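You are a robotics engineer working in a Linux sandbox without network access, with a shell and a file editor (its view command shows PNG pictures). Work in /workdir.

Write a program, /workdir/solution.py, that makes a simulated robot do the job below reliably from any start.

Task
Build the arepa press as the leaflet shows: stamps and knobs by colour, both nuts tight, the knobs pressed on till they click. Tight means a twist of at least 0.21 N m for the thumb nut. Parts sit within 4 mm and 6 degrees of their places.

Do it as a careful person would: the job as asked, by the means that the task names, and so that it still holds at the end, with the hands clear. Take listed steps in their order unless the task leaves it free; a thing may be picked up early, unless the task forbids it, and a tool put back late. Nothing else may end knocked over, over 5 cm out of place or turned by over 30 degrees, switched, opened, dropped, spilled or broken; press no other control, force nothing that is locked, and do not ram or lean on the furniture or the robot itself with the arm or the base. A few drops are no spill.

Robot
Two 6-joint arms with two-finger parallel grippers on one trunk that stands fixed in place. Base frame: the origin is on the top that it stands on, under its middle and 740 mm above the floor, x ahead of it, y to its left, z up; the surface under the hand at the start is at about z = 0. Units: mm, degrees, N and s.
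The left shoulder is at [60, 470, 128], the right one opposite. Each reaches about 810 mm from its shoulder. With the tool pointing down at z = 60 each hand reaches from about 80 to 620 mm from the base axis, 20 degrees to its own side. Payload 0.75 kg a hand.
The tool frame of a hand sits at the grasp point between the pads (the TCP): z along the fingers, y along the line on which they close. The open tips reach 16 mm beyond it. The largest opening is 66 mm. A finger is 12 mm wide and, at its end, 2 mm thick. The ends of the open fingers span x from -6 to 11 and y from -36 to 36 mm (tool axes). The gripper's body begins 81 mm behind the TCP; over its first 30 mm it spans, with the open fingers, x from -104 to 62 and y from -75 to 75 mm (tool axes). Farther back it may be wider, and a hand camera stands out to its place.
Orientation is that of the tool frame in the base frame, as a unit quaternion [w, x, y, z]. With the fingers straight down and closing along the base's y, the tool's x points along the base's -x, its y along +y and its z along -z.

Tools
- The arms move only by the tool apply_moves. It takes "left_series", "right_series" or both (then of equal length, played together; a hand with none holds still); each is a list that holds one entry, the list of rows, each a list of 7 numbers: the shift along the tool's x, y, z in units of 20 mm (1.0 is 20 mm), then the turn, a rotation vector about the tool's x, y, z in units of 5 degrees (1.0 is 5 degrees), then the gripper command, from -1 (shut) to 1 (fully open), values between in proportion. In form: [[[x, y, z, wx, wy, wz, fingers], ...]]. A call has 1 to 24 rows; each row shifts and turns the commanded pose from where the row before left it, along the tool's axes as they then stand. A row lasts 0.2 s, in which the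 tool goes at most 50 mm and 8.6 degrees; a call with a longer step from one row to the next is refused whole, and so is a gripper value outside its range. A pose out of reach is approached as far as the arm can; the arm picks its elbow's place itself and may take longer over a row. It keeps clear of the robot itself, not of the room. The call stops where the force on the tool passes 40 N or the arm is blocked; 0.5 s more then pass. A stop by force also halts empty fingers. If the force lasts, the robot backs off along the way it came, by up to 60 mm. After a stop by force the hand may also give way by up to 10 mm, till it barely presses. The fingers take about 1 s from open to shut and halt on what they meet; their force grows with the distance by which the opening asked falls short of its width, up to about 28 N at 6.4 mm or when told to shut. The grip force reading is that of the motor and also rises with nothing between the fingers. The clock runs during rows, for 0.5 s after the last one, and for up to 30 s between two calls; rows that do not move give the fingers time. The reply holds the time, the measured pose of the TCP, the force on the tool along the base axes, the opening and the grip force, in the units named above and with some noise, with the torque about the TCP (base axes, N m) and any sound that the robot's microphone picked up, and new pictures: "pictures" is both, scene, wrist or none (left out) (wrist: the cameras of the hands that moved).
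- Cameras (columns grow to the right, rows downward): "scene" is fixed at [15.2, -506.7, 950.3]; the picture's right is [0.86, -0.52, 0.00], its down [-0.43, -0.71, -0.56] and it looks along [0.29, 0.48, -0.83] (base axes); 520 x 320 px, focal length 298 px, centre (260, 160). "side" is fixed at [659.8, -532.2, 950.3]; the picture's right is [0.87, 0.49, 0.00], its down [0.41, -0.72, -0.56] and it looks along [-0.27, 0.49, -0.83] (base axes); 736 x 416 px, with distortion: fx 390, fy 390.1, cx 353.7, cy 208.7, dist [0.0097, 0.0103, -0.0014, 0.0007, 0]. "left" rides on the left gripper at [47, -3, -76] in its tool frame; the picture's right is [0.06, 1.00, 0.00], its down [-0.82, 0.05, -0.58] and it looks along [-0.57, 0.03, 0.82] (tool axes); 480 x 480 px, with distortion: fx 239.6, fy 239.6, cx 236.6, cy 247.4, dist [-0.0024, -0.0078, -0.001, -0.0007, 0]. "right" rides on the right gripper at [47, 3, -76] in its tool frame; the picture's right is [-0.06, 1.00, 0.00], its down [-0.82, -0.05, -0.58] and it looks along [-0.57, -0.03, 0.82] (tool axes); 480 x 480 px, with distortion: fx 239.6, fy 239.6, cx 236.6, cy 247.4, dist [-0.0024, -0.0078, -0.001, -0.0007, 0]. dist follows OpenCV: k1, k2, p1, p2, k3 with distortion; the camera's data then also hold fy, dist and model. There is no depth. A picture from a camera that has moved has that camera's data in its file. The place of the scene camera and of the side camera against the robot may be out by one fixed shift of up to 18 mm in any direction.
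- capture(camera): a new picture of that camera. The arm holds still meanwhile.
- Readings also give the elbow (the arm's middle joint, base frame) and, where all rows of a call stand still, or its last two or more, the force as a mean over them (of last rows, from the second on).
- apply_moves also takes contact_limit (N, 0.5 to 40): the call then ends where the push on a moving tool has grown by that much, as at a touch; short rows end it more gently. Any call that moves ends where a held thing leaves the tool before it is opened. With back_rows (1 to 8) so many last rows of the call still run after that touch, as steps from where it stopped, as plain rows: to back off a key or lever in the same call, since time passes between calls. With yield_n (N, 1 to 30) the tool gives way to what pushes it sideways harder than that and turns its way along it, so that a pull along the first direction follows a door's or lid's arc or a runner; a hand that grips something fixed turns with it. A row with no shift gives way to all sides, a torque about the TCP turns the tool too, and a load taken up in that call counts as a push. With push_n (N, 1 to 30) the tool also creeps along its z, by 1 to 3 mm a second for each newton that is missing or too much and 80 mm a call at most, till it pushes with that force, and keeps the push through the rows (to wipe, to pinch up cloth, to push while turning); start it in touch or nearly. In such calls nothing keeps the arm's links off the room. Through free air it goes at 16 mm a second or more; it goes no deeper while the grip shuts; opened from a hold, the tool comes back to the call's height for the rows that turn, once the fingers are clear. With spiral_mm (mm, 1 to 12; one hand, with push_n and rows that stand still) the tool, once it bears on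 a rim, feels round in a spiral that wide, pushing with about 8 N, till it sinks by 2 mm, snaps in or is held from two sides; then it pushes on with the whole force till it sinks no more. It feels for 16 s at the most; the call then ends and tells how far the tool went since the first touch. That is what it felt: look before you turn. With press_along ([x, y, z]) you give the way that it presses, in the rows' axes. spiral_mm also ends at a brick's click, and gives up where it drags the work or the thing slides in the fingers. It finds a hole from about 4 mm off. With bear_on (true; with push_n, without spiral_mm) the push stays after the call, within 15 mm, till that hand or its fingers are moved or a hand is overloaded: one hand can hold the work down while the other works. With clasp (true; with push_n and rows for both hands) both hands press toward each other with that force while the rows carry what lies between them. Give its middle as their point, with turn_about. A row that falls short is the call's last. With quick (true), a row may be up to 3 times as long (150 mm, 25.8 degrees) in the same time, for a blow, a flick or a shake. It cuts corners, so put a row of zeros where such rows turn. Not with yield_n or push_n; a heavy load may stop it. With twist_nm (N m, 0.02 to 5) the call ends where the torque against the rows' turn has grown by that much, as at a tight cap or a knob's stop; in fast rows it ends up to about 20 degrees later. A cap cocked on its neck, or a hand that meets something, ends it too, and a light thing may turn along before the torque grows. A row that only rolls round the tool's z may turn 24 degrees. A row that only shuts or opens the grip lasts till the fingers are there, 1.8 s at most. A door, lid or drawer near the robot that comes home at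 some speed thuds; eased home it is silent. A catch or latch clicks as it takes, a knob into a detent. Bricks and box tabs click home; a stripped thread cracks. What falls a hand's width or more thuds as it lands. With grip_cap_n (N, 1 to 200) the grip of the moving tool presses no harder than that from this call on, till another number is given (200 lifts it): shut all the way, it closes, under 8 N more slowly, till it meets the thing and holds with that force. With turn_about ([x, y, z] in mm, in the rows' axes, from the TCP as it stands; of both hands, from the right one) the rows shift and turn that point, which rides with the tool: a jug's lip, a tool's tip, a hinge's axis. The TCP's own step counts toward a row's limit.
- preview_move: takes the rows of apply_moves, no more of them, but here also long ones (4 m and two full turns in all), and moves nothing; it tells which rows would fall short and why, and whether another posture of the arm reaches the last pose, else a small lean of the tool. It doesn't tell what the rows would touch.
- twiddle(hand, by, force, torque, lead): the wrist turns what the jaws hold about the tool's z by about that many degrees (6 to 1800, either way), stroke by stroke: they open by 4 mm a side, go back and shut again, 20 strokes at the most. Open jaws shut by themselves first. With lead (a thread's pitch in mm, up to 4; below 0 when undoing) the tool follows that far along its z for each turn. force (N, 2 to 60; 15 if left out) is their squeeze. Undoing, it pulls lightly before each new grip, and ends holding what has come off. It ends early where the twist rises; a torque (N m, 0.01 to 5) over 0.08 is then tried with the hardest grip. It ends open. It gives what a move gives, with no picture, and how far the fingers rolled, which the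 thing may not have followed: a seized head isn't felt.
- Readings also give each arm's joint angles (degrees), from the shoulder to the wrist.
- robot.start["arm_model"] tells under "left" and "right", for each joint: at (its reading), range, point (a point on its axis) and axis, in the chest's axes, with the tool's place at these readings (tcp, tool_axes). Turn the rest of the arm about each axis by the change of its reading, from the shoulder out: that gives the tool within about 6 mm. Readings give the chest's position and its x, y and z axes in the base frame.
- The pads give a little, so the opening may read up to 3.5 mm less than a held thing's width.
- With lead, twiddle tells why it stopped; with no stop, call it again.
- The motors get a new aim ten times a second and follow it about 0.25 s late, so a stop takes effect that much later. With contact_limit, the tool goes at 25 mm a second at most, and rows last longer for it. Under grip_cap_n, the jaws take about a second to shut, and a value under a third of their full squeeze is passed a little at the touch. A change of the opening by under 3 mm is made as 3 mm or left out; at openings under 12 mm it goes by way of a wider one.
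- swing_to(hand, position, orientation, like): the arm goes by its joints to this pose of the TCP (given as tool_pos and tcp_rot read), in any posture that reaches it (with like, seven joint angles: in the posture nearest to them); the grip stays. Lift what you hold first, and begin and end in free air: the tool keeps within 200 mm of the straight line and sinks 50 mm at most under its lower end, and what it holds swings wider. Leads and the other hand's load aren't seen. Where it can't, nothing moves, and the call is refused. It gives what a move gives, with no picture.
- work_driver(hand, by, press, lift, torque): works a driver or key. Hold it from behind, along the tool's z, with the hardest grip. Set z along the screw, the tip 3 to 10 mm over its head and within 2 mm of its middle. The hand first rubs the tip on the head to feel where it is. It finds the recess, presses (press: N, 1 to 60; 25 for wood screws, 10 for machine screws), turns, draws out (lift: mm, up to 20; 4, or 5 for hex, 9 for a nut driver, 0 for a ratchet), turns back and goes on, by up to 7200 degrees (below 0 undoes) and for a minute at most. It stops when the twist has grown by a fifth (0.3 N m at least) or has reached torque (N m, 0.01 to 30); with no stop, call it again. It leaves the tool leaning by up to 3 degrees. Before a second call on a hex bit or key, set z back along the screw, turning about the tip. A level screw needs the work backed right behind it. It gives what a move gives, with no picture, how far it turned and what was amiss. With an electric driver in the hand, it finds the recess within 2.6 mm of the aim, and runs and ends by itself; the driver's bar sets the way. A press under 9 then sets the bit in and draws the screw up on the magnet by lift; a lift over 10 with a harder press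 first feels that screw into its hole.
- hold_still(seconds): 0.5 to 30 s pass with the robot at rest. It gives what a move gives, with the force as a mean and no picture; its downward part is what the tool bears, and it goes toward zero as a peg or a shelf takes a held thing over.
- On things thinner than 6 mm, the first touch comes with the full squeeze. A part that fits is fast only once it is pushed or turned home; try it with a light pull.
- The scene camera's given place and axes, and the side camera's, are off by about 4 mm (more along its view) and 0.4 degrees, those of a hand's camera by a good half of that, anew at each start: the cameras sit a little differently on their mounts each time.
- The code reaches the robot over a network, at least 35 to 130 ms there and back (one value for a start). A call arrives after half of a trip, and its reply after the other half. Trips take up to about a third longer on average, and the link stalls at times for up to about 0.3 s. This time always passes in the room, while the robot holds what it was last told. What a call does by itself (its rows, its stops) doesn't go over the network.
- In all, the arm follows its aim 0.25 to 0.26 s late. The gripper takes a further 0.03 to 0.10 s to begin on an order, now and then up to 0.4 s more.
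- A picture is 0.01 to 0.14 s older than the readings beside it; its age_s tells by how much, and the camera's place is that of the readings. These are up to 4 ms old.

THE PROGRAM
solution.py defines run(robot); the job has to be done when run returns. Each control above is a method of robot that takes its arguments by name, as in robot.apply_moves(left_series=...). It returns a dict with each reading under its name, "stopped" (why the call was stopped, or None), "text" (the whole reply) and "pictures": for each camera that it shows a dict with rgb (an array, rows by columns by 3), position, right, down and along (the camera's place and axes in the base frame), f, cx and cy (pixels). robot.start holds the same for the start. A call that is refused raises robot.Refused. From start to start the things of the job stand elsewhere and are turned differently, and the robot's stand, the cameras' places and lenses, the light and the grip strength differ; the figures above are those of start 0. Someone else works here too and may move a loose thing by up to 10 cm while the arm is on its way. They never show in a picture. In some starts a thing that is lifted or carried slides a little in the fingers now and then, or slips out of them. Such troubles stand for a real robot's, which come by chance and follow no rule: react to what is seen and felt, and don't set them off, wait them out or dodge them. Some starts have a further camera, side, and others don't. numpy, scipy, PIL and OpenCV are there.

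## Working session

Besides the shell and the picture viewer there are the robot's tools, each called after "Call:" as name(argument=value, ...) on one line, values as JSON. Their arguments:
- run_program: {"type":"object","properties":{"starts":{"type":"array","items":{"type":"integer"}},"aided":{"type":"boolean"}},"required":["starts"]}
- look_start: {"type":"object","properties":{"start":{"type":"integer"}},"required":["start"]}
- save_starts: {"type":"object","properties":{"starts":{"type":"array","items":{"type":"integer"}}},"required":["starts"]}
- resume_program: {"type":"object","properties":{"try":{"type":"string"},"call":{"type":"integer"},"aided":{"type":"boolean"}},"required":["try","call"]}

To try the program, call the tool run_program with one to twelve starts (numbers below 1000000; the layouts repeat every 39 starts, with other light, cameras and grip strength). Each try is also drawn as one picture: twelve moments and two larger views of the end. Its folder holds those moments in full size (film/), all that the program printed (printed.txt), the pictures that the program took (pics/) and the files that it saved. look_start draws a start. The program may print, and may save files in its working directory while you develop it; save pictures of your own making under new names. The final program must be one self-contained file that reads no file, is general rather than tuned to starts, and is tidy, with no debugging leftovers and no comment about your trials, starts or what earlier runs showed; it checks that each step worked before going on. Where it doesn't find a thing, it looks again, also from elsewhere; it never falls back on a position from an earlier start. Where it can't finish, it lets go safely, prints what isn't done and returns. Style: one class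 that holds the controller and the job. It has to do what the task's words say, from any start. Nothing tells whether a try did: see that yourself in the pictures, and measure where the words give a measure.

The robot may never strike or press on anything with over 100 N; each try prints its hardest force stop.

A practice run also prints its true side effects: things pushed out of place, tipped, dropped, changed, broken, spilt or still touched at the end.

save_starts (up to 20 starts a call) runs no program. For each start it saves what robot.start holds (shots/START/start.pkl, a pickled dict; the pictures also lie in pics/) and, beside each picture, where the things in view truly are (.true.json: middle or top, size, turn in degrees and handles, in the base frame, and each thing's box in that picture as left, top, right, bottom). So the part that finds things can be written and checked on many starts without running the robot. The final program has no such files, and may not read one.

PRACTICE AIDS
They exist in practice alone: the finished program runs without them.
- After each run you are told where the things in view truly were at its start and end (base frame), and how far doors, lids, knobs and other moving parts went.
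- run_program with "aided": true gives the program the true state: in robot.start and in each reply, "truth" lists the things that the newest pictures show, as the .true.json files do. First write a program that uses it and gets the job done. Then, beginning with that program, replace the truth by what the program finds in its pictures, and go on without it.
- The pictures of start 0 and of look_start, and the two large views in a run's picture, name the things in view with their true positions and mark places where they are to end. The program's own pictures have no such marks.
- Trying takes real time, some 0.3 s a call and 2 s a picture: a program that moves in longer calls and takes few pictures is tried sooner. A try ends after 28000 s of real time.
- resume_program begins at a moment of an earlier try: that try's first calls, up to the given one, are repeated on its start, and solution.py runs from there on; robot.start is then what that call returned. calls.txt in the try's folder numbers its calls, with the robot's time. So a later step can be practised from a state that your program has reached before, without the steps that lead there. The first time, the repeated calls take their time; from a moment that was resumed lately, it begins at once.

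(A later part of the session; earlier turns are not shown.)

```bash
cd /workdir && cat src/d_plan.py src/e_move.py
```

```text
# ---------------------------------------------------------------- room to move

PINCH = np.array([2.5, 0.0, 8.0])  # the middle of the pads, in the tool frame
ROLL_PINCH = np.array([-1.0, 0.0, 8.0])  # where the last joint's axis passes between them
TRAVEL_Z = 178.0  # hands and loads travel above this height
ROBOT_COLUMNS = [(-20.0, 0.0, 62.0, 2000.0), (60.0, 470.0, 80.0, 190.0), (60.0, -470.0, 80.0, 190.0)]
# Angles (degrees) between the fingers and a part's axis: to fit it, to fetch it from afar, and to turn it over.
LEANS, FAR_LEANS, TURNING_LEANS = (0, 10, 20, 28, 35), (45, 55), range(-175, 181, 5)

# Per kind of part: the point of it (height) and of the tool that meet in a grip, its width there, how wide the
# fingers open for it, the heights over the bench at which its foot meets its place and comes to rest,
# and from where (y and z on the bed, from the entry) the place is viewed.
HANDLING = {kind: SimpleNamespace(**dict(zip(("grip_z", "pinch", "width", "opening", "entry", "seat", "hover"), row))) for kind, *row in (
    ("ring", 20.0, PINCH, 56.0, 66.0, PLATE_Z, 15.0, (0, 22)),
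    ("stamp", 84.0, PINCH, 10.0, 36.0, 43.0, 15.0, (0, 20)),
    ("sleeve", 42.0, PINCH, 24.0, 44.0, 104.0, PLATE_Z, (0, 22)),
    ("bridge", 11.0, PINCH, 34.0, 52.0, 127.0, 76.0, (25, 20)),
    ("nut", 13.0, ROLL_PINCH, 31.0, 48.0, 104.0, 88.0, (0, 18)),
    ("knob", 20.0, PINCH, 38.0, 54.0, 127.0, 115.0, (0, 36)))}


def box_skin(x0, x1, y0, y1, z0, z1, spacing=13.0):
    """Points on the faces of a box."""
    axes = [np.unique(np.linspace(a, b, 2 + int((b - a) / spacing))) for a, b in ((x0, x1), (y0, y1), (z0, z1))]
    points = np.array(list(itertools.product(*axes)))
    return points[((points == points.min(0)) | (points == points.max(0))).any(1)]


HAND_BODY = np.vstack([box_skin(-30, 30, -75, 75, -120, -81), box_skin(30, 62, -24, 24, -98, -75),
                       box_skin(-104, -30, -48, 48, -130, -92, 16)] + [circle((0, 0, z), 45, 12)[0] for z in (-160, -190, -220)])
FINGER = np.vstack([box_skin(x0, x1, 0, thickness, z, z, 9) for z, x0, x1, thickness in (
    (17, -3, 8, 2), (5, -7, 10, 7), (-8, -12, 13, 13), (-20, -17, 16, 19), (-32, -21, 20, 27), (-44, -25, 25, 36),
    (-56, -28, 28, 42), (-68, -28, 28, 42))])


def hand_points(opening):
    finger = FINGER + (0, opening / 2, 0)
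    return np.vstack([finger, finger * (1, -1, 1), HAND_BODY])


def part_points(kind):
    return box_skin(-180, 180, -17, 17, 0, 12, 20) if kind == "bridge" else np.vstack(BODIES[kind])[::4]


def make_room(bed, leaflet, parts, floor=0.0):
    """What stands higher than the floor, as upright cylinders (x, y, radius, top) and boxes (frame, half size, top)."""
    cylinders, boxes = list(ROBOT_COLUMNS), []
    if bed is not None:
        cylinders += [(*carry(bed, (x, 0, 0))[:2], 4.0, 104.0) for x in POST_X]
        boxes.append((inv(bed @ pose((0, -2, 0))), (182, 54), PLATE_Z))
    for part in parts:
        if part.kind == "bridge":
            level = pose(part.pose[:3, 3], rot_z(heading(part.pose)))
            boxes.append((inv(level), (180, 18), carry(part.pose, BODIES["bridge"][0])[:, 2].max()))
        else:
            for points in (carry(part.pose, body) for body in BODIES[part.kind]):
                middle = points[:, :2].mean(0)
                cylinders.append((*middle, norm(points[:, :2] - middle, axis=1).max(), points[:, 2].max()))
    return SimpleNamespace(cylinders=np.array([c for c in cylinders if c[3] > floor + 2]), boxes=[b for b in boxes if b[2] > floor + 2],
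                           leaflet=None if leaflet is None else inv(leaflet))


def clearance(room, points):
    """Each point's distance from the nearest thing in the room."""
    x, y, radius, top = room.cylinders.T
    aside = np.hypot(points[:, :1] - x, points[:, 1:2] - y) - radius
    gaps = [np.hypot(np.maximum(aside, 0), np.maximum(points[:, 2:] - top, 0)).min(1)]
    for frame, half, top in room.boxes:
        aside = np.maximum(abs(carry(frame, points)[:, :2]) - half, 0)
        gaps.append(np.hypot(norm(aside, axis=1), np.maximum(points[:, 2] - top, 0)))
    return np.min(gaps + [leaflet_clearance(room, points)], axis=0)


def leaflet_clearance(room, points):
    if room.leaflet is None:
        return np.full(len(points), np.inf)
    x, y, z = carry(room.leaflet, points).T
    off_face = np.maximum(z * cos(LEAFLET_SLOPE) - y * sin(LEAFLET_SLOPE), z - LEAFLET_HEIGHT)
    return np.hypot(np.maximum(off_face, 0), np.maximum(abs(x) - LEAFLET_HALF_WIDTH, 0))


def reach_cost(arm, a):
    """Zero for an easy posture, growing toward full stretch, infinite beyond what the arm does well."""
    if a is None or a[2] < radians(17) or abs(a[3]) > radians(100) or a[4] < radians(12):
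        return np.inf
    if (a < arm.low + 0.07).any() or (a > arm.high - 0.07).any():
        return np.inf
    return (max(0.0, 50 - degrees(a[2])) / 12) ** 2


def higher(arm, a):
    """The posture some 18 mm above a: straight up, or by the shoulder where the arm would stretch too far."""
    tool = forward(arm, a)
    straight = inverse(arm, raised(tool, 18))
    if straight is not None and straight[2] > radians(38):
        return straight
    return a - np.eye(6)[1] * 18 / norm(tool[:2, 3] - arm.shoulder[:2])


def climb(arm, a, points, room=None):
    """Postures from a upward, till the points (tool frame) are at travelling height and clear of the room's leaflet."""
    path = [a]
    while len(path) < 16:
        world = carry(true_pose(arm, path[-1]), points)
        if world[:, 2].min() >= TRAVEL_Z and (room is None or leaflet_clearance(room, world).min() > 20):
            break
        path.append(higher(arm, path[-1]))
    return path


def straight(arm, start, end, spacing=10.0):
    """Postures along a straight line between two tool poses, without the first; those out of reach are left out."""
    step = step_between(start, end, start[:3, 3])
    count = max(1, int(np.ceil(norm(step[:3]) / spacing)))
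    path = [readings_for(arm, nudged(start, step * i / count, start[:3, 3])) for i in range(1, count + 1)]
    return [a for a in path if a is not None and a[2] > radians(9)]


def azimuth_deg(arm, point):
    return degrees(atan2(point[1] - arm.shoulder[1], point[0] - arm.shoulder[0]))


def grip_pose(kind, part_pose, yaw_deg, lean_deg):
    """The tool's pose when it holds the part; the yaw counts from the part's own x axis."""
    R, manner = pointing_down(yaw_deg, lean_deg), HANDLING[kind]
    height = min(manner.grip_z, 64.0) if abs(lean_deg) > max(LEANS) else manner.grip_z
    tool = part_pose @ pose(UP * height - R @ manner.pinch, R)
    return raised(tool, max(0.0, 1.0 - carry(tool, FINGER * (1, 0, 1))[:, 2].min()))


def pinched(kind, seen):
    """A part's pose in the tool frame once the pads have squared it up, from its pose there before they closed."""
    R = rot_y(-atan2(seen[0, 2], -seen[2, 2])) @ np.diag([-1.0, 1.0, -1.0])
    grip = UP * HANDLING[kind].grip_z
    return pose(carry(seen, grip) * (1, 0, 1) - R @ grip, R)


def backed_off(tool, distance=62.0):
    return tool @ pose((0, 0, -distance))


def best_grip(arm, room, kind, part_pose, lean_deg, rise):
    """The cheapest way to come at a part, or its place, with this lean: (cost, yaw) or None. It must rise straight by rise."""
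    ahead = azimuth_deg(arm, part_pose[:3, 3]) - degrees(heading(part_pose))
    across_only = kind == "bridge" or 20 < tilt_deg(part_pose) < 160
    options = []
    for yaw in (0.0, 180.0) if across_only else ahead + np.arange(-180, 180, 15):
        tool = grip_pose(kind, part_pose, yaw, lean_deg)
        slant = degrees(acos(np.clip(-tool[2, 2], -1, 1)))
        a = readings_for(arm, tool) if slant < 57 else None
        if reach_cost(arm, a) < np.inf:
            stops = [a] + [readings_for(arm, T) for T in (raised(tool, rise / 2), raised(tool, rise), backed_off(tool, 30), backed_off(tool))]
            options.append((max(reach_cost(arm, stop) for stop in stops) + (degrees(a[5]) / 70) ** 2 + (slant / 22) ** 2, yaw, stops))
    best, points, fingers = (np.inf, None), hand_points(HANDLING[kind].opening), 2 * len(FINGER)
    for cost, yaw, stops in sorted(options, key=lambda option: option[0]):
        if cost >= best[0]:
            break
        stops += climb(arm, stops[2], points)[2::2] + climb(arm, stops[4], points)[2::2]
        hands = [carry(true_pose(arm, a), points) for a in stops]
        gaps = np.min([clearance(room, hand) for hand in hands], axis=0)
        body_gap = min(gaps[fingers:].min(), hands[0][fingers:, 2].min())
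        cost += np.inf if body_gap < 7 else (max(0.0, 20 - min(body_gap, gaps[:fingers].min() + 4)) / 5) ** 2 + 10 * (gaps < 3).sum()
        if cost < best[0]:
            best = (cost, yaw)
    return None if best[1] is None else best


def cheapest(plans):
    return min(filter(None, plans), key=lambda plan: plan.cost, default=None)


def viewpoint(arm, target, turn_deg=0.0, height=205.0, least_lean=0):
    """A posture, with the fingers at this height, from which the camera sees the target well; or None."""
    yaw = azimuth_deg(arm, target) + turn_deg
    for lean in range(least_lean, 46, 5):
        R, gaze = pointing_down(yaw, lean), pointing_down(yaw, lean + 9)[:, 2]
        camera = R @ (47, 0, -76)
        a = readings_for(arm, pose(target + gaze * (height + camera[2] - target[2]) / gaze[2] - camera, R))
        if reach_cost(arm, a) < 2:
            return a
    return None


def screwing_pose(arm, nut_foot, roll):
    """The tool on a nut with its last joint at this angle, and as upright as the arm's reach allows."""
    for lean in range(0, 13):
        R = pointing_down(azimuth_deg(arm, nut_foot), lean)
        a = readings_for(arm, pose(nut_foot + UP * HANDLING["nut"].grip_z - R @ ROLL_PINCH, R))
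        if a is not None and a[2] > radians(24):
            R = R @ rot_z(roll - a[5])
            return pose(nut_foot + UP * HANDLING["nut"].grip_z - R @ ROLL_PINCH, R)
    return None

# ---------------------------------------------------------------- the controller and the job

HANDS = ("right", "left")
SIDE = {"left": 1, "right": -1}
FRICTION_LAG = np.radians([0.08, 0.70, 0.33, 0.28, 0.27, 0.15])  # how far each joint stops short of its aim
SHOULDER = np.eye(6)[1]

# Poses of the left tool as (x, y, z, yaw, lean); the right hand mirrors them.
PARKED, WELL_CLEAR = (290, 470, 270, -10, 0), (330, 230, 270, -40, 0)
TOUR = [(300, 500, 270, 0, 0), (440, 510, 250, 0, 10), (540, 400, 235, 0, 25), (460, 300, 250, 0, 10), (330, 280, 280, 0, 0),
        (170, 320, 290, 0, -5), (70, 215, 280, -70, -5), (160, 100, 260, -30, 0), (290, 70, 240, 10, 15)]
TOUR_SHIFTS = [(0, 0, 0), (20, 45, 25), (-25, -30, -25)]  # x, y and yaw
BED_AHEAD = pose((400, 0, 0), rot_z(-pi / 2))  # where to look for the bed if the tour has not shown it
# Views for the left hand as (x and y on the bed, turn, height, least lean).
BED_VIEWS = [(-20, -15, 50, 215, 10), (-20, -15, -35, 235, 0), (-60, -15, 10, 200, 25), (-100, 130, 30, 215, 10), (30, 150, 30, 230, 20)]


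class PressBuilder:
    """Moves the two arms, keeps a map of the bench, and builds the press."""

    def __init__(self, robot):
        self.robot, self.reply = robot, robot.start
        chest = np.round(robot.start["chest position"])
        self.arms = {hand: make_arm(robot.start["arm_model"][hand], chest) for hand in HANDS}
        self.aim = {hand: self.joints(hand) for hand in HANDS}
        self.aim_doubt = {hand: 2.0 for hand in HANDS}
        self.lag = {hand: np.zeros(6) for hand in HANDS}
        self.fingers = {hand: 1.0 for hand in HANDS}
        self.camera_shift = {hand: np.eye(4) for hand in HANDS}
        self.bed = self.leaflet = self.clutter = self.busy_hand = self.held = self.lost = None
        self.parts, self.snapped, self.tours = [], False, {hand: 0 for hand in HANDS}

    # ------------------------------------------------------------ moving

    def joints(self, hand):
        return read_joints(self.arms[hand], self.reply, hand)

    def tool(self, hand):
        return true_pose(self.arms[hand], self.joints(hand))

    def opening(self, hand):
        return self.reply[hand + "_opening"]

    def play(self, hand, steps, **options):
        """Sends steps of the commanded pose (tool axes); returns why the robot stopped early, or None."""
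        rows = [[*map(float, np.r_[step[:3] / 20, np.degrees(step[3:]) / 5]), self.fingers[hand]] for step in steps]
        for first in range(0, len(rows), 24):
            self.reply = self.robot.apply_moves(**{hand + "_series": [rows[first:first + 24]]}, **{"pictures": "none", **options})
            self.snapped |= any(sound in str(self.reply.get("heard")) for sound in ("snap", "click"))
            if self.reply["stopped"] or "push_n" in options or "out of reach" in self.reply["text"]:
                self.aim[hand], self.lag[hand] = self.joints(hand), np.zeros(6)
                self.aim_doubt[hand] = 0.1 if "now the measured one" in self.reply["text"] else 2.0
            if self.held and ("left the tool" in self.reply["text"] or self.opening(hand) < 4):
                self.held.pose = self.tool(hand) @ self.held.in_hand
                self.lost, self.held = self.held, None
                raise RuntimeError(f"the {self.lost.kind} slipped out of the fingers")
            if self.reply["stopped"]:
                return self.reply["stopped"]
        return None

    def holds(self, hand, part):
        return abs(self.opening(hand) - HANDLING[part.kind].width + 1) < 4

    def drive(self, hand, path, pace=36.0, **options):
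        """Takes the joints through these readings, aiming past each by what friction holds back."""
        at, steps = self.aim[hand] - self.lag[hand], []
        for goal in path:
            self.lag[hand] = np.where(abs(goal - at) > radians(0.04), np.sign(goal - at) * FRICTION_LAG, self.lag[hand])
            steps += self.steps_between(self.arms[hand], self.aim[hand], goal + self.lag[hand], pace)
            at, self.aim[hand] = goal, goal + self.lag[hand]
        return self.play(hand, steps + [np.zeros(6)], **options)

    def correct_aim(self, hand):
        """After a move through free air: the readings tell a little about where the commanded pose is."""
        gain = self.aim_doubt[hand] / (self.aim_doubt[hand] + 1)
        self.aim[hand] = self.aim[hand] + gain * (self.joints(hand) + self.lag[hand] - self.aim[hand])
        self.aim_doubt[hand] = gain + 0.04

    @staticmethod
    def steps_between(arm, start, end, pace):
        for count in itertools.count(1):
            poses = [forward(arm, start + (end - start) * i / count) for i in range(count + 1)]
            steps = [step_between(np.eye(4), inv(A) @ B, np.zeros(3)) for A, B in zip(poses, poses[1:])]
            if all(norm(step[:3]) <= pace and norm(step[3:]) <= radians(7.5) for step in steps):
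                return steps

    def glide(self, hand, tool, spacing=20.0, **options):
        """Moves the tool straight to a pose."""
        return self.drive(hand, straight(self.arms[hand], self.tool(hand), tool, spacing), **options)

    def room(self, without=None, floor=0.0):
        others = [part for part in self.parts if part is not without and part is not self.held]
        return make_room(self.bed, self.leaflet, others, floor)

    def travel(self, hand, goal):
        """Goes up, across and down to a posture. The other hand is parked first."""
        if self.busy_hand not in (None, hand):
            self.park(self.busy_hand)
        self.busy_hand = hand
        arm, room, points = self.arms[hand], self.room(), hand_points(self.opening(hand))
        if self.held:
            points = np.vstack([points, carry(self.held.in_hand, part_points(self.held.kind))])
        up, down = climb(arm, self.joints(hand), points), climb(arm, goal, points)[::-1]

        def cross(start, end):
            count = len(self.steps_between(arm, start, end, 32.0))
            return [climb(arm, start + (end - start) * i / count, points, room)[-1] for i in range(count + 1)]

        def gap(a):
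            return clearance(room, carry(true_pose(arm, a), points)).min()

        across = cross(up[-1], down[0])
        if min(map(gap, across)) < min(15, gap(up[-1]) - 2, gap(down[0]) - 2):
            self.note("detour")
            detour = self.posture(hand, *WELL_CLEAR)
            across = cross(up[-1], detour) + cross(detour, down[0])
        stopped = self.drive(hand, up[2::2] + up[-1:] + across + down[:1] + down[2:-1:2] + [goal])
        if stopped:
            raise RuntimeError(f"the {hand} hand was stopped on its way: {stopped}")
        self.correct_aim(hand)

    def posture(self, hand, x, y, z, yaw, lean):
        return readings_for(self.arms[hand], pose((x, y * SIDE[hand], z), pointing_down(yaw * SIDE[hand], lean)))

    def park(self, hand):
        self.busy_hand = hand
        self.travel(hand, self.posture(hand, *PARKED))
        self.busy_hand = None

    def roll(self, hand, goal, pace_deg=23.0, advance=0.0, **options):
        """Turns the last joint alone to this angle, while the tool advances along its axis."""
        arm, turn = self.arms[hand], goal - self.aim[hand][5]
        count = int(abs(turn) / radians(pace_deg)) + 1
        self.aim[hand] = np.r_[inverse(arm, forward(arm, self.aim[hand]) @ pose(UP * advance))[:5], goal]
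        return self.play(hand, [np.array([0, 0, advance, 0, 0, turn]) / count] * count + [np.zeros(6)], **options)

    def set_fingers(self, hand, opening):
        self.fingers[hand] = float(np.clip(opening / 33 - 1, -1, 1))
        self.play(hand, [np.zeros(6)] * 2)

    def line_up(self, hand, tool, gap, point, tolerance):
        """Comes to rest about gap mm above a pose, such that the shoulder alone takes a point of the tool there.

        Friction forbids small moves, so each try backs all joints off and brings them in again the same way."""
        arm = self.arms[hand]
        there, below = readings_for(arm, tool), readings_for(arm, raised(tool, -5))
        if there is None or below is None:
            raise RuntimeError("the place is out of reach")
        goal = there - SHOULDER * gap / norm(tool[:2, 3] - arm.shoulder[:2])
        back = np.where(below < there, 1.0, -1.0) * np.radians([0.7, 1.5, 0.9, 1.0, 1.2, 1.0])
        trim = -SHOULDER * radians(0.4)
        for attempt in range(8):
            if self.drive(hand, [goal + trim + back * share for share in (1, 1, 0.7, 0.45, 0.25, 0.1, 0)]):
                raise RuntimeError(f"the {hand} hand met something while it was lined up")
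            miss = carry(self.lowered(hand, point, carry(tool, point)[2])[1], point) - carry(tool, point)
            error = self.joints(hand) - goal
            self.note("line_up", miss, np.degrees(error))
            if norm(miss) < tolerance * (1 + 0.12 * attempt) and abs(error[1:]).max() < radians(0.6 + 0.1 * attempt):
                break
            trim = trim - error * (0.9 if attempt == 0 else 0.5)

    def close_in(self, hand, tool, point):
        """Brings the open fingers along their axis to a pose; False if they meet something on the way.

        Where a point of the tool ends off its mark, they draw back and come again, aiming past the miss."""
        aim = tool
        for distance, tolerance in ((22.0, 3.5), (0.0, 2.8)):
            for attempt in range(2):
                if attempt:
                    self.glide(hand, backed_off(aim, distance + 20))
                stopped = self.glide(hand, backed_off(aim, distance), 7.0)
                miss = carry(self.tool(hand), point) - carry(backed_off(tool, distance), point)
                self.note("close_in", distance, attempt, miss @ tool[:3, :3])
                if stopped or (distance == 0 and norm(miss) > 8):
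                    return False
                if norm(miss) < tolerance:
                    break
                aim = pose(-0.6 * miss) @ aim
        return True

    def sink(self, hand, depth, **options):
        """Lowers the tool by the shoulder alone, while friction holds the other joints."""
        lever = norm(self.tool(hand)[:2, 3] - self.arms[hand].shoulder[:2])
        start = self.aim[hand] - self.lag[hand]
        self.lag[hand] = self.lag[hand] * (0.3 + 0.7 * SHOULDER)
        steps = self.steps_between(self.arms[hand], self.aim[hand], start + self.lag[hand], 10.0)
        self.aim[hand] = start + self.lag[hand] + SHOULDER * depth / lever
        steps += self.steps_between(self.arms[hand], start + self.lag[hand], self.aim[hand], 3.0)
        return self.play(hand, steps + [np.zeros(6)], **options)

    def lowered(self, hand, point, height):
        """The posture and tool pose at which the shoulder alone has brought a point of the tool to this height."""
        arm, a = self.arms[hand], self.joints(hand)
        for _ in range(3):
            at = carry(true_pose(arm, a), point)
            a = a + SHOULDER * (at[2] - height) / norm(at[:2] - arm.shoulder[:2])
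        return a, true_pose(arm, a)

    # ------------------------------------------------------------ seeing

    def see(self, hand):
        self.play(hand, [np.zeros(6)], pictures="wrist")
        view = make_view(self.reply["pictures"][hand], read_pose(self.reply, hand))
        view.hand, view.joints, view.opening, view.fix = hand, self.joints(hand), self.opening(hand), None
        view.given_mount = view.mount
        self.situate(view)
        hide_fingers(view, view.tool, view.opening)
        return view

    def situate(self, view):
        view.mount = self.camera_shift[view.hand] @ view.given_mount
        view.tool = true_pose(self.arms[view.hand], view.joints)
        view.camera = view.tool @ view.mount

    def look_at(self, hand, target, **manner):
        """A view of a point from above, or None if this hand can't get one."""
        a = viewpoint(self.arms[hand], np.asarray(target, float), **manner)
        if a is None or clearance(self.room(), carry(true_pose(self.arms[hand], a), hand_points(66.0))).min() < 15:
            return None
        self.travel(hand, a)
        return self.see(hand)

    def find_camera(self, hand, views):
        """Learns from the outline of the open fingers where the camera truly sits on the hand."""
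        fits = []
        for view in views:
            bare = SimpleNamespace(**{**vars(view), "camera": view.given_mount, "free": np.ones_like(view.free)})
            fits.append(fit_pose([bare], np.eye(4), lambda *_: finger_edges(view.opening), spread_of(2.5, 0.01), (14, 9, 6, 4, 2)))
        best = sorted(fits, key=lambda fit: -fit.support)[:5]
        self.camera_shift[hand] = pose(-np.median([fit.pose[:3, 3] for fit in best], axis=0))
        for view in views:
            self.situate(view)

    def learn_from(self, views):
        """Calibrates the arms with the sights of the bed in these views, and with those that show once that is done."""
        for second_pass in (False, True):
            self.bed = calibrate(self.arms, [view.fix for view in views if view.fix])
            for view in views:
                self.situate(view)
                if not second_pass and not view.fix:
                    fit_bed(view, self.bed, spread_of(4, 1), 8)

    def tour(self, hand):
        """Views of this hand's half of the bench; each tour takes them from somewhat different places."""
        views, self.fingers[hand] = [], 1.0
        dx, dy, turn = TOUR_SHIFTS[self.tours[hand] % len(TOUR_SHIFTS)]
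        self.tours[hand] += 1
        for x, y, z, yaw, lean in TOUR:
            a = self.posture(hand, x + dx, y + dy, z, yaw + turn, lean)
            if a is not None:
                self.travel(hand, a)
                views.append(self.see(hand))
        return views

    def bed_views(self, hand, bed):
        """Yields views of the bed, and of what lies behind it, from several sides."""
        for x, y, turn, height, lean in BED_VIEWS:
            target = carry(bed, (x * SIDE[hand], y, 0)) * (1, 1, 0)
            view = self.look_at(hand, target, turn_deg=turn * SIDE[hand], height=height, least_lean=lean)
            if view:
                yield view

    def survey(self):
        """Looks over the whole bench with both hands, calibrates them on the bed, and maps what stands there."""
        all_views = []
        self.park("left")
        for hand in HANDS:
            for _ in TOUR_SHIFTS:
                views = self.tour(hand)
                self.find_camera(hand, views)
                beds = [BED_AHEAD if self.bed is None else self.bed] + [bed for bed in map(find_bed, views) if bed is not None]
                for view in self.bed_views(hand, beds[-1]):
                    find_bed(view)
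                    views.append(view)
                if sum(view.fix is not None for view in views) >= 2:
                    break
            else:
                raise RuntimeError("the bed was not found")
            all_views += views
            self.learn_from(all_views)
        self.leaflet, clutter = find_leaflet(all_views, self.bed), find_clutter(all_views)
        self.take_stock(all_views, KIT)
        self.clutter = clutter[clearance(make_room(None, None, [part for part in self.parts if part.kind != "bridge"]), clutter) > 30]

    def on_open_bench(self, points):
        """Which of these points lie clear of the bed, the leaflet and the robot."""
        on_bed = carry(inv(self.bed), points)
        free = (abs(on_bed[..., 0]) > 188) | (abs(on_bed[..., 1] + 2) > 60)
        if self.leaflet is not None:
            on_leaflet = carry(inv(self.leaflet), points)
            free &= (abs(on_leaflet[..., 0]) > LEAFLET_HALF_WIDTH) | (on_leaflet[..., 1] < -5)
        for x, y, radius, _ in ROBOT_COLUMNS:
            free &= np.hypot(points[..., 0] - x, points[..., 1] - y) > radius + 10
        return free

    def take_stock(self, views, wanted):
        """Maps the upright parts that these views show, as far as those wanted (kind, colour, number) are still missing."""
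        for kind, colour, number in wanted:
            if kind == "bridge":
                fit = find_bridge(views, self.on_open_bench)
                self.parts += [new_part(kind, colour, fit.pose)] if fit else []
                continue
            for score, spot in find_round_parts(views, kind, colour, self.is_vacant):
                if score > LEAST_SCORE[kind] and len(self.stock(kind, colour)) < number and self.is_vacant(spot):
                    self.parts.append(new_part(kind, colour, pose(spot)))

    def stock(self, kind, colour=None):
        return [part for part in self.parts if (part.kind, part.colour) == (kind, colour)]

    def is_vacant(self, spot):
        """Whether a part not yet on the map could stand at this spot."""
        return bool(self.on_open_bench(spot)) and clearance(self.room(), spot[None])[0] > 6
```

```bash
cd /workdir && sed -n 1,270p src/f_job.py
```

```text
    # ------------------------------------------------------------ choosing grips

    def place_of(self, kind, slot):
        return self.bed @ pose((slot, 0, HANDLING[kind].seat))

    def grips(self, part, where, ways, rise=15.0, floor=0.0):
        """Of the given (hand, lean) pairs, those that can take or leave the part there, each with its (cost, yaw)."""
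        room = self.room(part, floor)
        options = {(hand, lean): best_grip(self.arms[hand], room, part.kind, where, lean, rise) for hand, lean in ways}
        return {way: option for way, option in options.items() if option}

    @staticmethod
    def pair(takes, leaves, where, final=False):
        plans = [SimpleNamespace(cost=takes[way][0] + leaves[way][0], hand=way[0], lean=way[1], take_yaw=takes[way][1],
                                 leave_yaw=leaves[way][1], where=where, final=final) for way in takes if way in leaves]
        return cheapest(plans)

    def plan(self, part, slot):
        """How to carry a part toward its place: straight there, or first to a spot from which that goes better. None if there is no way."""
        manner, place = HANDLING[part.kind], self.place_of(part.kind, slot)
        leaves = self.grips(part, place, itertools.product(HANDS, LEANS), manner.entry - manner.seat + manner.hover[1], max(manner.seat, PLATE_Z))
        if part.kind == "nut":
            leaves = {way: leaves[way] for way in leaves if screwing_pose(self.arms[way[0]], place[:3, 3], 0.0) is not None}
        if not leaves:
            raise RuntimeError(f"the place of the {part.kind} is out of reach")
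        taker = min(leaves, key=leaves.get)[0]
        if has_fallen(part):
            return self.plan_turning(part, taker)
        takes = self.grips(part, part.pose, itertools.product(HANDS, LEANS + FAR_LEANS), floor=part.pose[2, 3] * (part.kind != "bridge"))
        best = self.pair(takes, leaves, place, True)
        if takes and (best is None or best.cost > RELAY_COST):
            for spot in map(pose, self.relay_spots(part, min(takes, key=takes.get)[0], taker)):
                at_spot = self.grips(part, spot, {**takes, **leaves})
                first, second = self.pair(takes, at_spot, spot), self.pair(at_spot, leaves, place)
                if first and second:
                    first.cost += second.cost + RELAY_COST
                    best = cheapest([best, first])
        return best

    def plan_turning(self, part, taker):
        """How to stand a fallen part up; or else to lay it on its side, or to move it as it lies, so that the next stage goes."""
        tilts = (0, max(90, FALLEN_TILTS[part.kind][0]), 180)
        best = None
        for stage, tilt in enumerate(tilts):
            for plan in self.turnings(part, part.pose, tilt, taker)[:5]:
                if stage:
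                    then = self.turnings(part, settled(part.kind, plan.where), tilts[stage - 1], taker)
                    plan.cost = max(plan.cost, then[0].cost if then else np.inf) + stage
                best = cheapest([best, plan if plan.cost < np.inf else None])
                if best and best.cost < 22:
                    return best
        return best

    def turnings(self, part, start, tilt, taker):
        """The ways to leave a part, taken from the start pose, at this tilt on a bare spot; the cheapest first."""
        takes, plans = self.grips(part, start, itertools.product(HANDS, TURNING_LEANS)), []
        for hand in {way[0] for way in takes}:
            for spot in self.relay_spots(part, hand, taker, tilt, 130.0, 7):
                for turn in (-110, 110) if tilt % 180 else (0,):
                    where = resting(part.kind, spot, radians(azimuth_deg(self.arms[hand], spot) + turn), tilt)
                    plans.append(self.pair(takes, self.grips(part, where, [way for way in takes if way[0] == hand]), where))
        return sorted(filter(None, plans), key=lambda plan: plan.cost)

    def relay_spots(self, part, giver, taker, tilt=0, elbow_room=60.0, count=4):
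        """A few bare spots, well apart, that both hands reach easily and that have room for the part at this tilt."""
        if part.kind == "bridge":
            return []
        spots = level_grid(110, 620, -440, 450, 0.0, 14.0).reshape(-1, 3)
        radius = norm(carry(resting(part.kind, np.zeros(3), 0.0, tilt), np.vstack(BODIES[part.kind]))[:, :2], axis=1).max()
        gaps, bare = clearance(self.room(part), spots), KDTree(self.clutter[:, :2]).query(spots[:, :2])[0] + 10
        far = np.max([norm(spots[:, :2] - self.arms[hand].shoulder[:2], axis=1) for hand in (giver, taker)], axis=0)
        costs = np.maximum(far, 470) + 1.5 * np.maximum(radius + elbow_room - gaps, 0)
        chosen = []
        for index in np.argsort(costs):
            if len(chosen) < count and min(gaps[index], bare[index]) > radius + 20:
                chosen += [spots[index]] * all(norm(spots[index] - other) > 70 for other in chosen)
        return chosen

    # ------------------------------------------------------------ measuring parts

    def local_bed(self, view):
        """The bed's pose as it lies in this view, which takes out what is left of the arm's error here; or None.

        If the bed has moved, the map is brought up to date."""
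        clear = altered(view)
        for part in self.parts:
            if part is self.held or not self.on_open_bench(part.pose[:3, 3]):
                where = view.tool @ part.in_hand if part is self.held else part.pose
                for body in BODIES[part.kind]:
                    cover(clear.free, view, carry(where, body), 5)
        bed = fit_bed(clear, self.bed, spread_of(2.5, 0.4), 7)
        self.note("bed", clear.bed_fit.count, clear.bed_fit.support, step_between(self.bed, clear.bed_fit.pose, view.tool[:3, 3]) * [1, 1, 1, 57, 57, 57])
        if bed is None:
            bed = find_moved_bed(clear, self.bed)
        if bed is not None and norm((carry(bed, LABEL_ROW) - carry(self.bed, LABEL_ROW))[:, :2], axis=1).max() > 3.5:
            self.note("BED MOVED", bed[:3, 3] - self.bed[:3, 3], degrees(heading(bed) - heading(self.bed)))
            for part in self.parts:
                if part.slot is not None:
                    part.pose = levelled(bed) @ inv(self.bed) @ part.pose
            self.bed = levelled(bed)
        return bed

    def refind_bed(self, hand):
        if all(self.local_bed(view) is None for view in self.bed_views(hand, self.bed)):
            raise RuntimeError("the bed was not found")

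    def measure_hold(self, part, view):
        """Measures where the held part sits in the fingers; it can slide on the pads and pivot between them."""
        bare, model = altered(view, camera=view.mount), part_model(part.kind, part.colour, "held")
        for wide in (1, 2.2):
            ways = [(0, 6 * wide, 19), (2, 8 * wide, 17), (4, 10 * wide, 21), (1, 1, 3)]
            spread = spread_of((3 * wide, 0.7, 3 * wide), (0.7, 2 * wide, 0.4))
            fit = fit_pose([bare], part.in_hand, model, spread, (2.5, 2, 1.5), PINCH, scan_pose([bare], part.in_hand, model, ways, PINCH))
            self.note("hold", fit.count, fit.support, step_between(part.in_hand, fit.pose, PINCH) * [1, 1, 1, 57, 57, 57])
            if fit.support > 0.5:
                part.in_hand = fit.pose
                return

    def measure_fitted(self, part, views):
        """Fits a part that lies on the bed, near its pose on the map, in views that are first anchored on the bed."""
        beds = [self.local_bed(view) for view in views]
        views = [view if bed is None else altered(view, camera=self.bed @ inv(bed) @ view.camera) for view, bed in zip(views, beds)]
        model, pivot = part_model(part.kind, part.colour, "fitted"), part.pose[:3, 3]
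        ways = [(0, 3, 7), (1, 3, 7), (2, 4, 7), (3, 8, 7), (4, 8, 7)] if part.kind == "ring" else [(0, 4, 9), (1, 4, 9), (2, 10, 21)]
        found = scan_pose(views, raised(part.pose, 2), model, ways, pivot)
        return fit_pose(views, part.pose, model, spread_of(4, 4 if part.kind == "ring" else 1), (2.5, 2, 1.5), pivot, found)

    def refind(self, part, view):
        """Updates a part that is to be taken from a view; False if the view doesn't show it near its last place."""
        if self.is_at_place(part):
            fit = self.measure_fitted(part, [view])
        elif part.kind == "bridge":
            fit = fit_bridge([view], part.pose, spread_of((5, 5, 1.5), 1))
        elif tilt_deg(part.pose) > 5 or part.pose[2, 3] > 6:
            model, middle = part_model(part.kind, part.colour, "fallen"), carry(part.pose, np.vstack(BODIES[part.kind])).mean(0)
            found = scan_pose([view], part.pose, model, [(0, 7, 11), (1, 7, 11), (5, 12, 9)], middle)
            fit = fit_pose([view], part.pose, model, spread_of((6, 6, 1.2), (0.3, 0.3, 10)), (4, 3, 2), middle, found)
        else:
            fit = sight_part(view, part.kind, part.colour, part.pose[:3, 3] * (1, 1, 0), (6, 6, 1.2))
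            fit.support = fit.quality
        self.note("refind", fit.pose[:3, 3] - part.pose[:3, 3], fit.count, fit.support)
        if fit.support > 0.55:
            part.pose = fit.pose
        return fit.support > 0.55

    def is_at_place(self, part):
        return part.aim is not None and norm((part.pose - self.place_of(part.kind, part.aim))[:2, 3]) < 15

    # ------------------------------------------------------------ searching

    def nearest_hand(self, spot):
        return min(HANDS, key=lambda hand: norm(spot - self.arms[hand].shoulder))

    def unmapped(self, view):
        """The view with the parts on the map, the bed's labels and the leaflet covered."""
        clear = altered(view)
        things = [carry(part.pose, body) for part in self.parts for body in BODIES[part.kind]]
        things += [carry(self.bed, points) for _, points, _ in BED_EDGES[:4]]
        things += [] if self.leaflet is None else [carry(self.leaflet, LEAFLET_EDGES[-1][1])]
        for points in things:
            cover(clear.free, view, points, 4)
        return clear

    def inspect(self, kind, colour, spot):
        """Looks at a spot from close by and from three sides; maps the part if it lies there, whichever way up."""
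        hand, views = self.nearest_hand(spot), []
        for height, (turn, lean) in itertools.product((140.0, 200.0), ((0, 0), (50, 30), (-50, 30), (25, 25), (-25, 25))):
            view = self.look_at(hand, spot, turn_deg=turn, height=height, least_lean=lean) if len(views) < 3 else None
            views += [self.unmapped(view)] if view else []
        fit = fit_stray(views, kind, colour, spot)
        self.note("inspect", kind, colour, spot, len(views), *([fit.count, fit.support, fit.pose[:3, 3], tilt_deg(fit.pose)] if fit else []))
        self.parts += [new_part(kind, colour, fit.pose)] if fit else []

    def search_views(self, last):
        """Yields more and more views: round the spot where a part was last seen, if any, and then of the whole bench."""
        views = []
        for shift in () if last is None else ((0, 0), (-130, 0), (130, 0), (-40, 170), (-40, -170)):
            spot = last * (1, 1, 0) + (*shift, 0)
            view = self.look_at(self.nearest_hand(spot), spot, height=260.0)
            if view:
                views.append(self.unmapped(view))
                yield views
        for hand in sorted(HANDS, key=lambda hand: hand != self.busy_hand):
            views += map(self.unmapped, self.tour(hand) + list(self.bed_views(hand, self.bed)))
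            yield views

    def search(self, kind, colour, missed=None):
        """Looks for one more part of this kind; if given, it is the one missed at its place on the map."""
        self.parts = [part for part in self.parts if part is not missed]
        self.fingers.update({hand: 1.0 for hand in HANDS})
        number, tried = len(self.stock(kind, colour)) + 1, []
        for views in self.search_views(missed and missed.pose[:3, 3]):
            if kind in ("ring", "bridge"):
                self.take_stock(views, [(kind, colour, number)])
            else:
                for spot in [spot for spot in stray_spots(views, kind, colour) if all(norm(spot - other) > 30 for other in tried)][:4]:
                    if len(self.stock(kind, colour)) < number:
                        tried.append(spot)
                        self.inspect(kind, colour, spot)
            if len(self.stock(kind, colour)) == number:
                return

    # ------------------------------------------------------------ taking and leaving

    def take(self, part, plan):
        """Looks at the part from above and from close by, and lifts it. False if it isn't there or isn't held."""
        hand, arm, manner = plan.hand, self.arms[plan.hand], HANDLING[part.kind]
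        self.fingers[hand] = manner.opening / 33 - 1
        view = None if self.is_at_place(part) else self.look_at(hand, carry(part.pose, UP * 15))
        found = view is None or self.refind(part, view)
        if found:
            self.travel(hand, readings_for(arm, backed_off(grip_pose(part.kind, part.pose, plan.take_yaw, plan.lean))))
            found = self.refind(part, self.see(hand))
        if not found:
            self.search(part.kind, part.colour, part)
            return False
        grip = grip_pose(part.kind, part.pose, plan.take_yaw, plan.lean)
        if self.close_in(hand, grip, manner.pinch):
            self.set_fingers(hand, 0)
        self.note("gripped", self.opening(hand), self.reply[hand + "_gripper_force"])
        if not self.holds(hand, part):
            self.let_go(hand, manner.opening)
            if not self.is_at_place(part):
                self.search(part.kind, part.colour, part)
            return False
        self.held, part.in_hand = part, pinched(part.kind, inv(self.tool(hand)) @ part.pose)
        self.glide(hand, raised(self.tool(hand), 22))
        return True

    def let_go(self, hand, opening, distance=62.0):
        """Takes the pressure off, opens the fingers and draws them back."""
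        self.drive(hand, [self.joints(hand)])
        self.held = None
        self.set_fingers(hand, opening)
        self.glide(hand, backed_off(self.tool(hand), distance))

    def set_down(self, part, plan):
        hand, arm = plan.hand, self.arms[plan.hand]

        def tool_at(height):
            return raised(plan.where, height) @ pose(R=rot_z(radians(plan.leave_yaw))) @ inv(part.in_hand)

        self.travel(hand, readings_for(arm, tool_at(20)))
        self.measure_hold(part, self.see(hand))
        self.glide(hand, tool_at(-5), pace=6.0)
        part.pose = pose((*carry(self.tool(hand), part.in_hand[:3, 3])[:2], plan.where[2, 3]), plan.where[:3, :3])
        if has_fallen(part):
            part.pose = settled(part.kind, part.pose)
        self.let_go(hand, HANDLING[part.kind].opening)

    # ------------------------------------------------------------ fitting parts

    def push(self, hand, force, rows=2, **options):
        """Presses straight down with this force. A stop at the least further touch then takes the push off again."""
        arm, tool = self.arms[hand], self.tool(hand)
        here, below = (forward(arm, readings_for(arm, raised(tool, height))) for height in (0, -5))
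        down = here[:3, :3].T @ (below[:3, 3] - here[:3, 3])
        down /= norm(down)
        self.play(hand, [np.zeros(6)] * rows, push_n=force, press_along=list(map(float, down)), **options)
        if "now the measured one" not in self.reply["text"]:
            self.play(hand, [np.r_[down, 0, 0, 0]] * 8, contact_limit=0.5)

    def wiggle(self, hand, tool, radius):
        """Circles about a pose, so that a part that has caught on an edge slips home."""
        turns = np.linspace(0, 2 * pi, 11)
        poses = [pose((radius * cos(a), radius * sin(a), 0)) @ tool for a in turns] + [tool]
        self.drive(hand, [readings_for(self.arms[hand], T) for T in poses])

    def insert(self, part, plan, slot):
        """Brings the held part over its place and into it, feeling for the way in where it meets a rim."""
```

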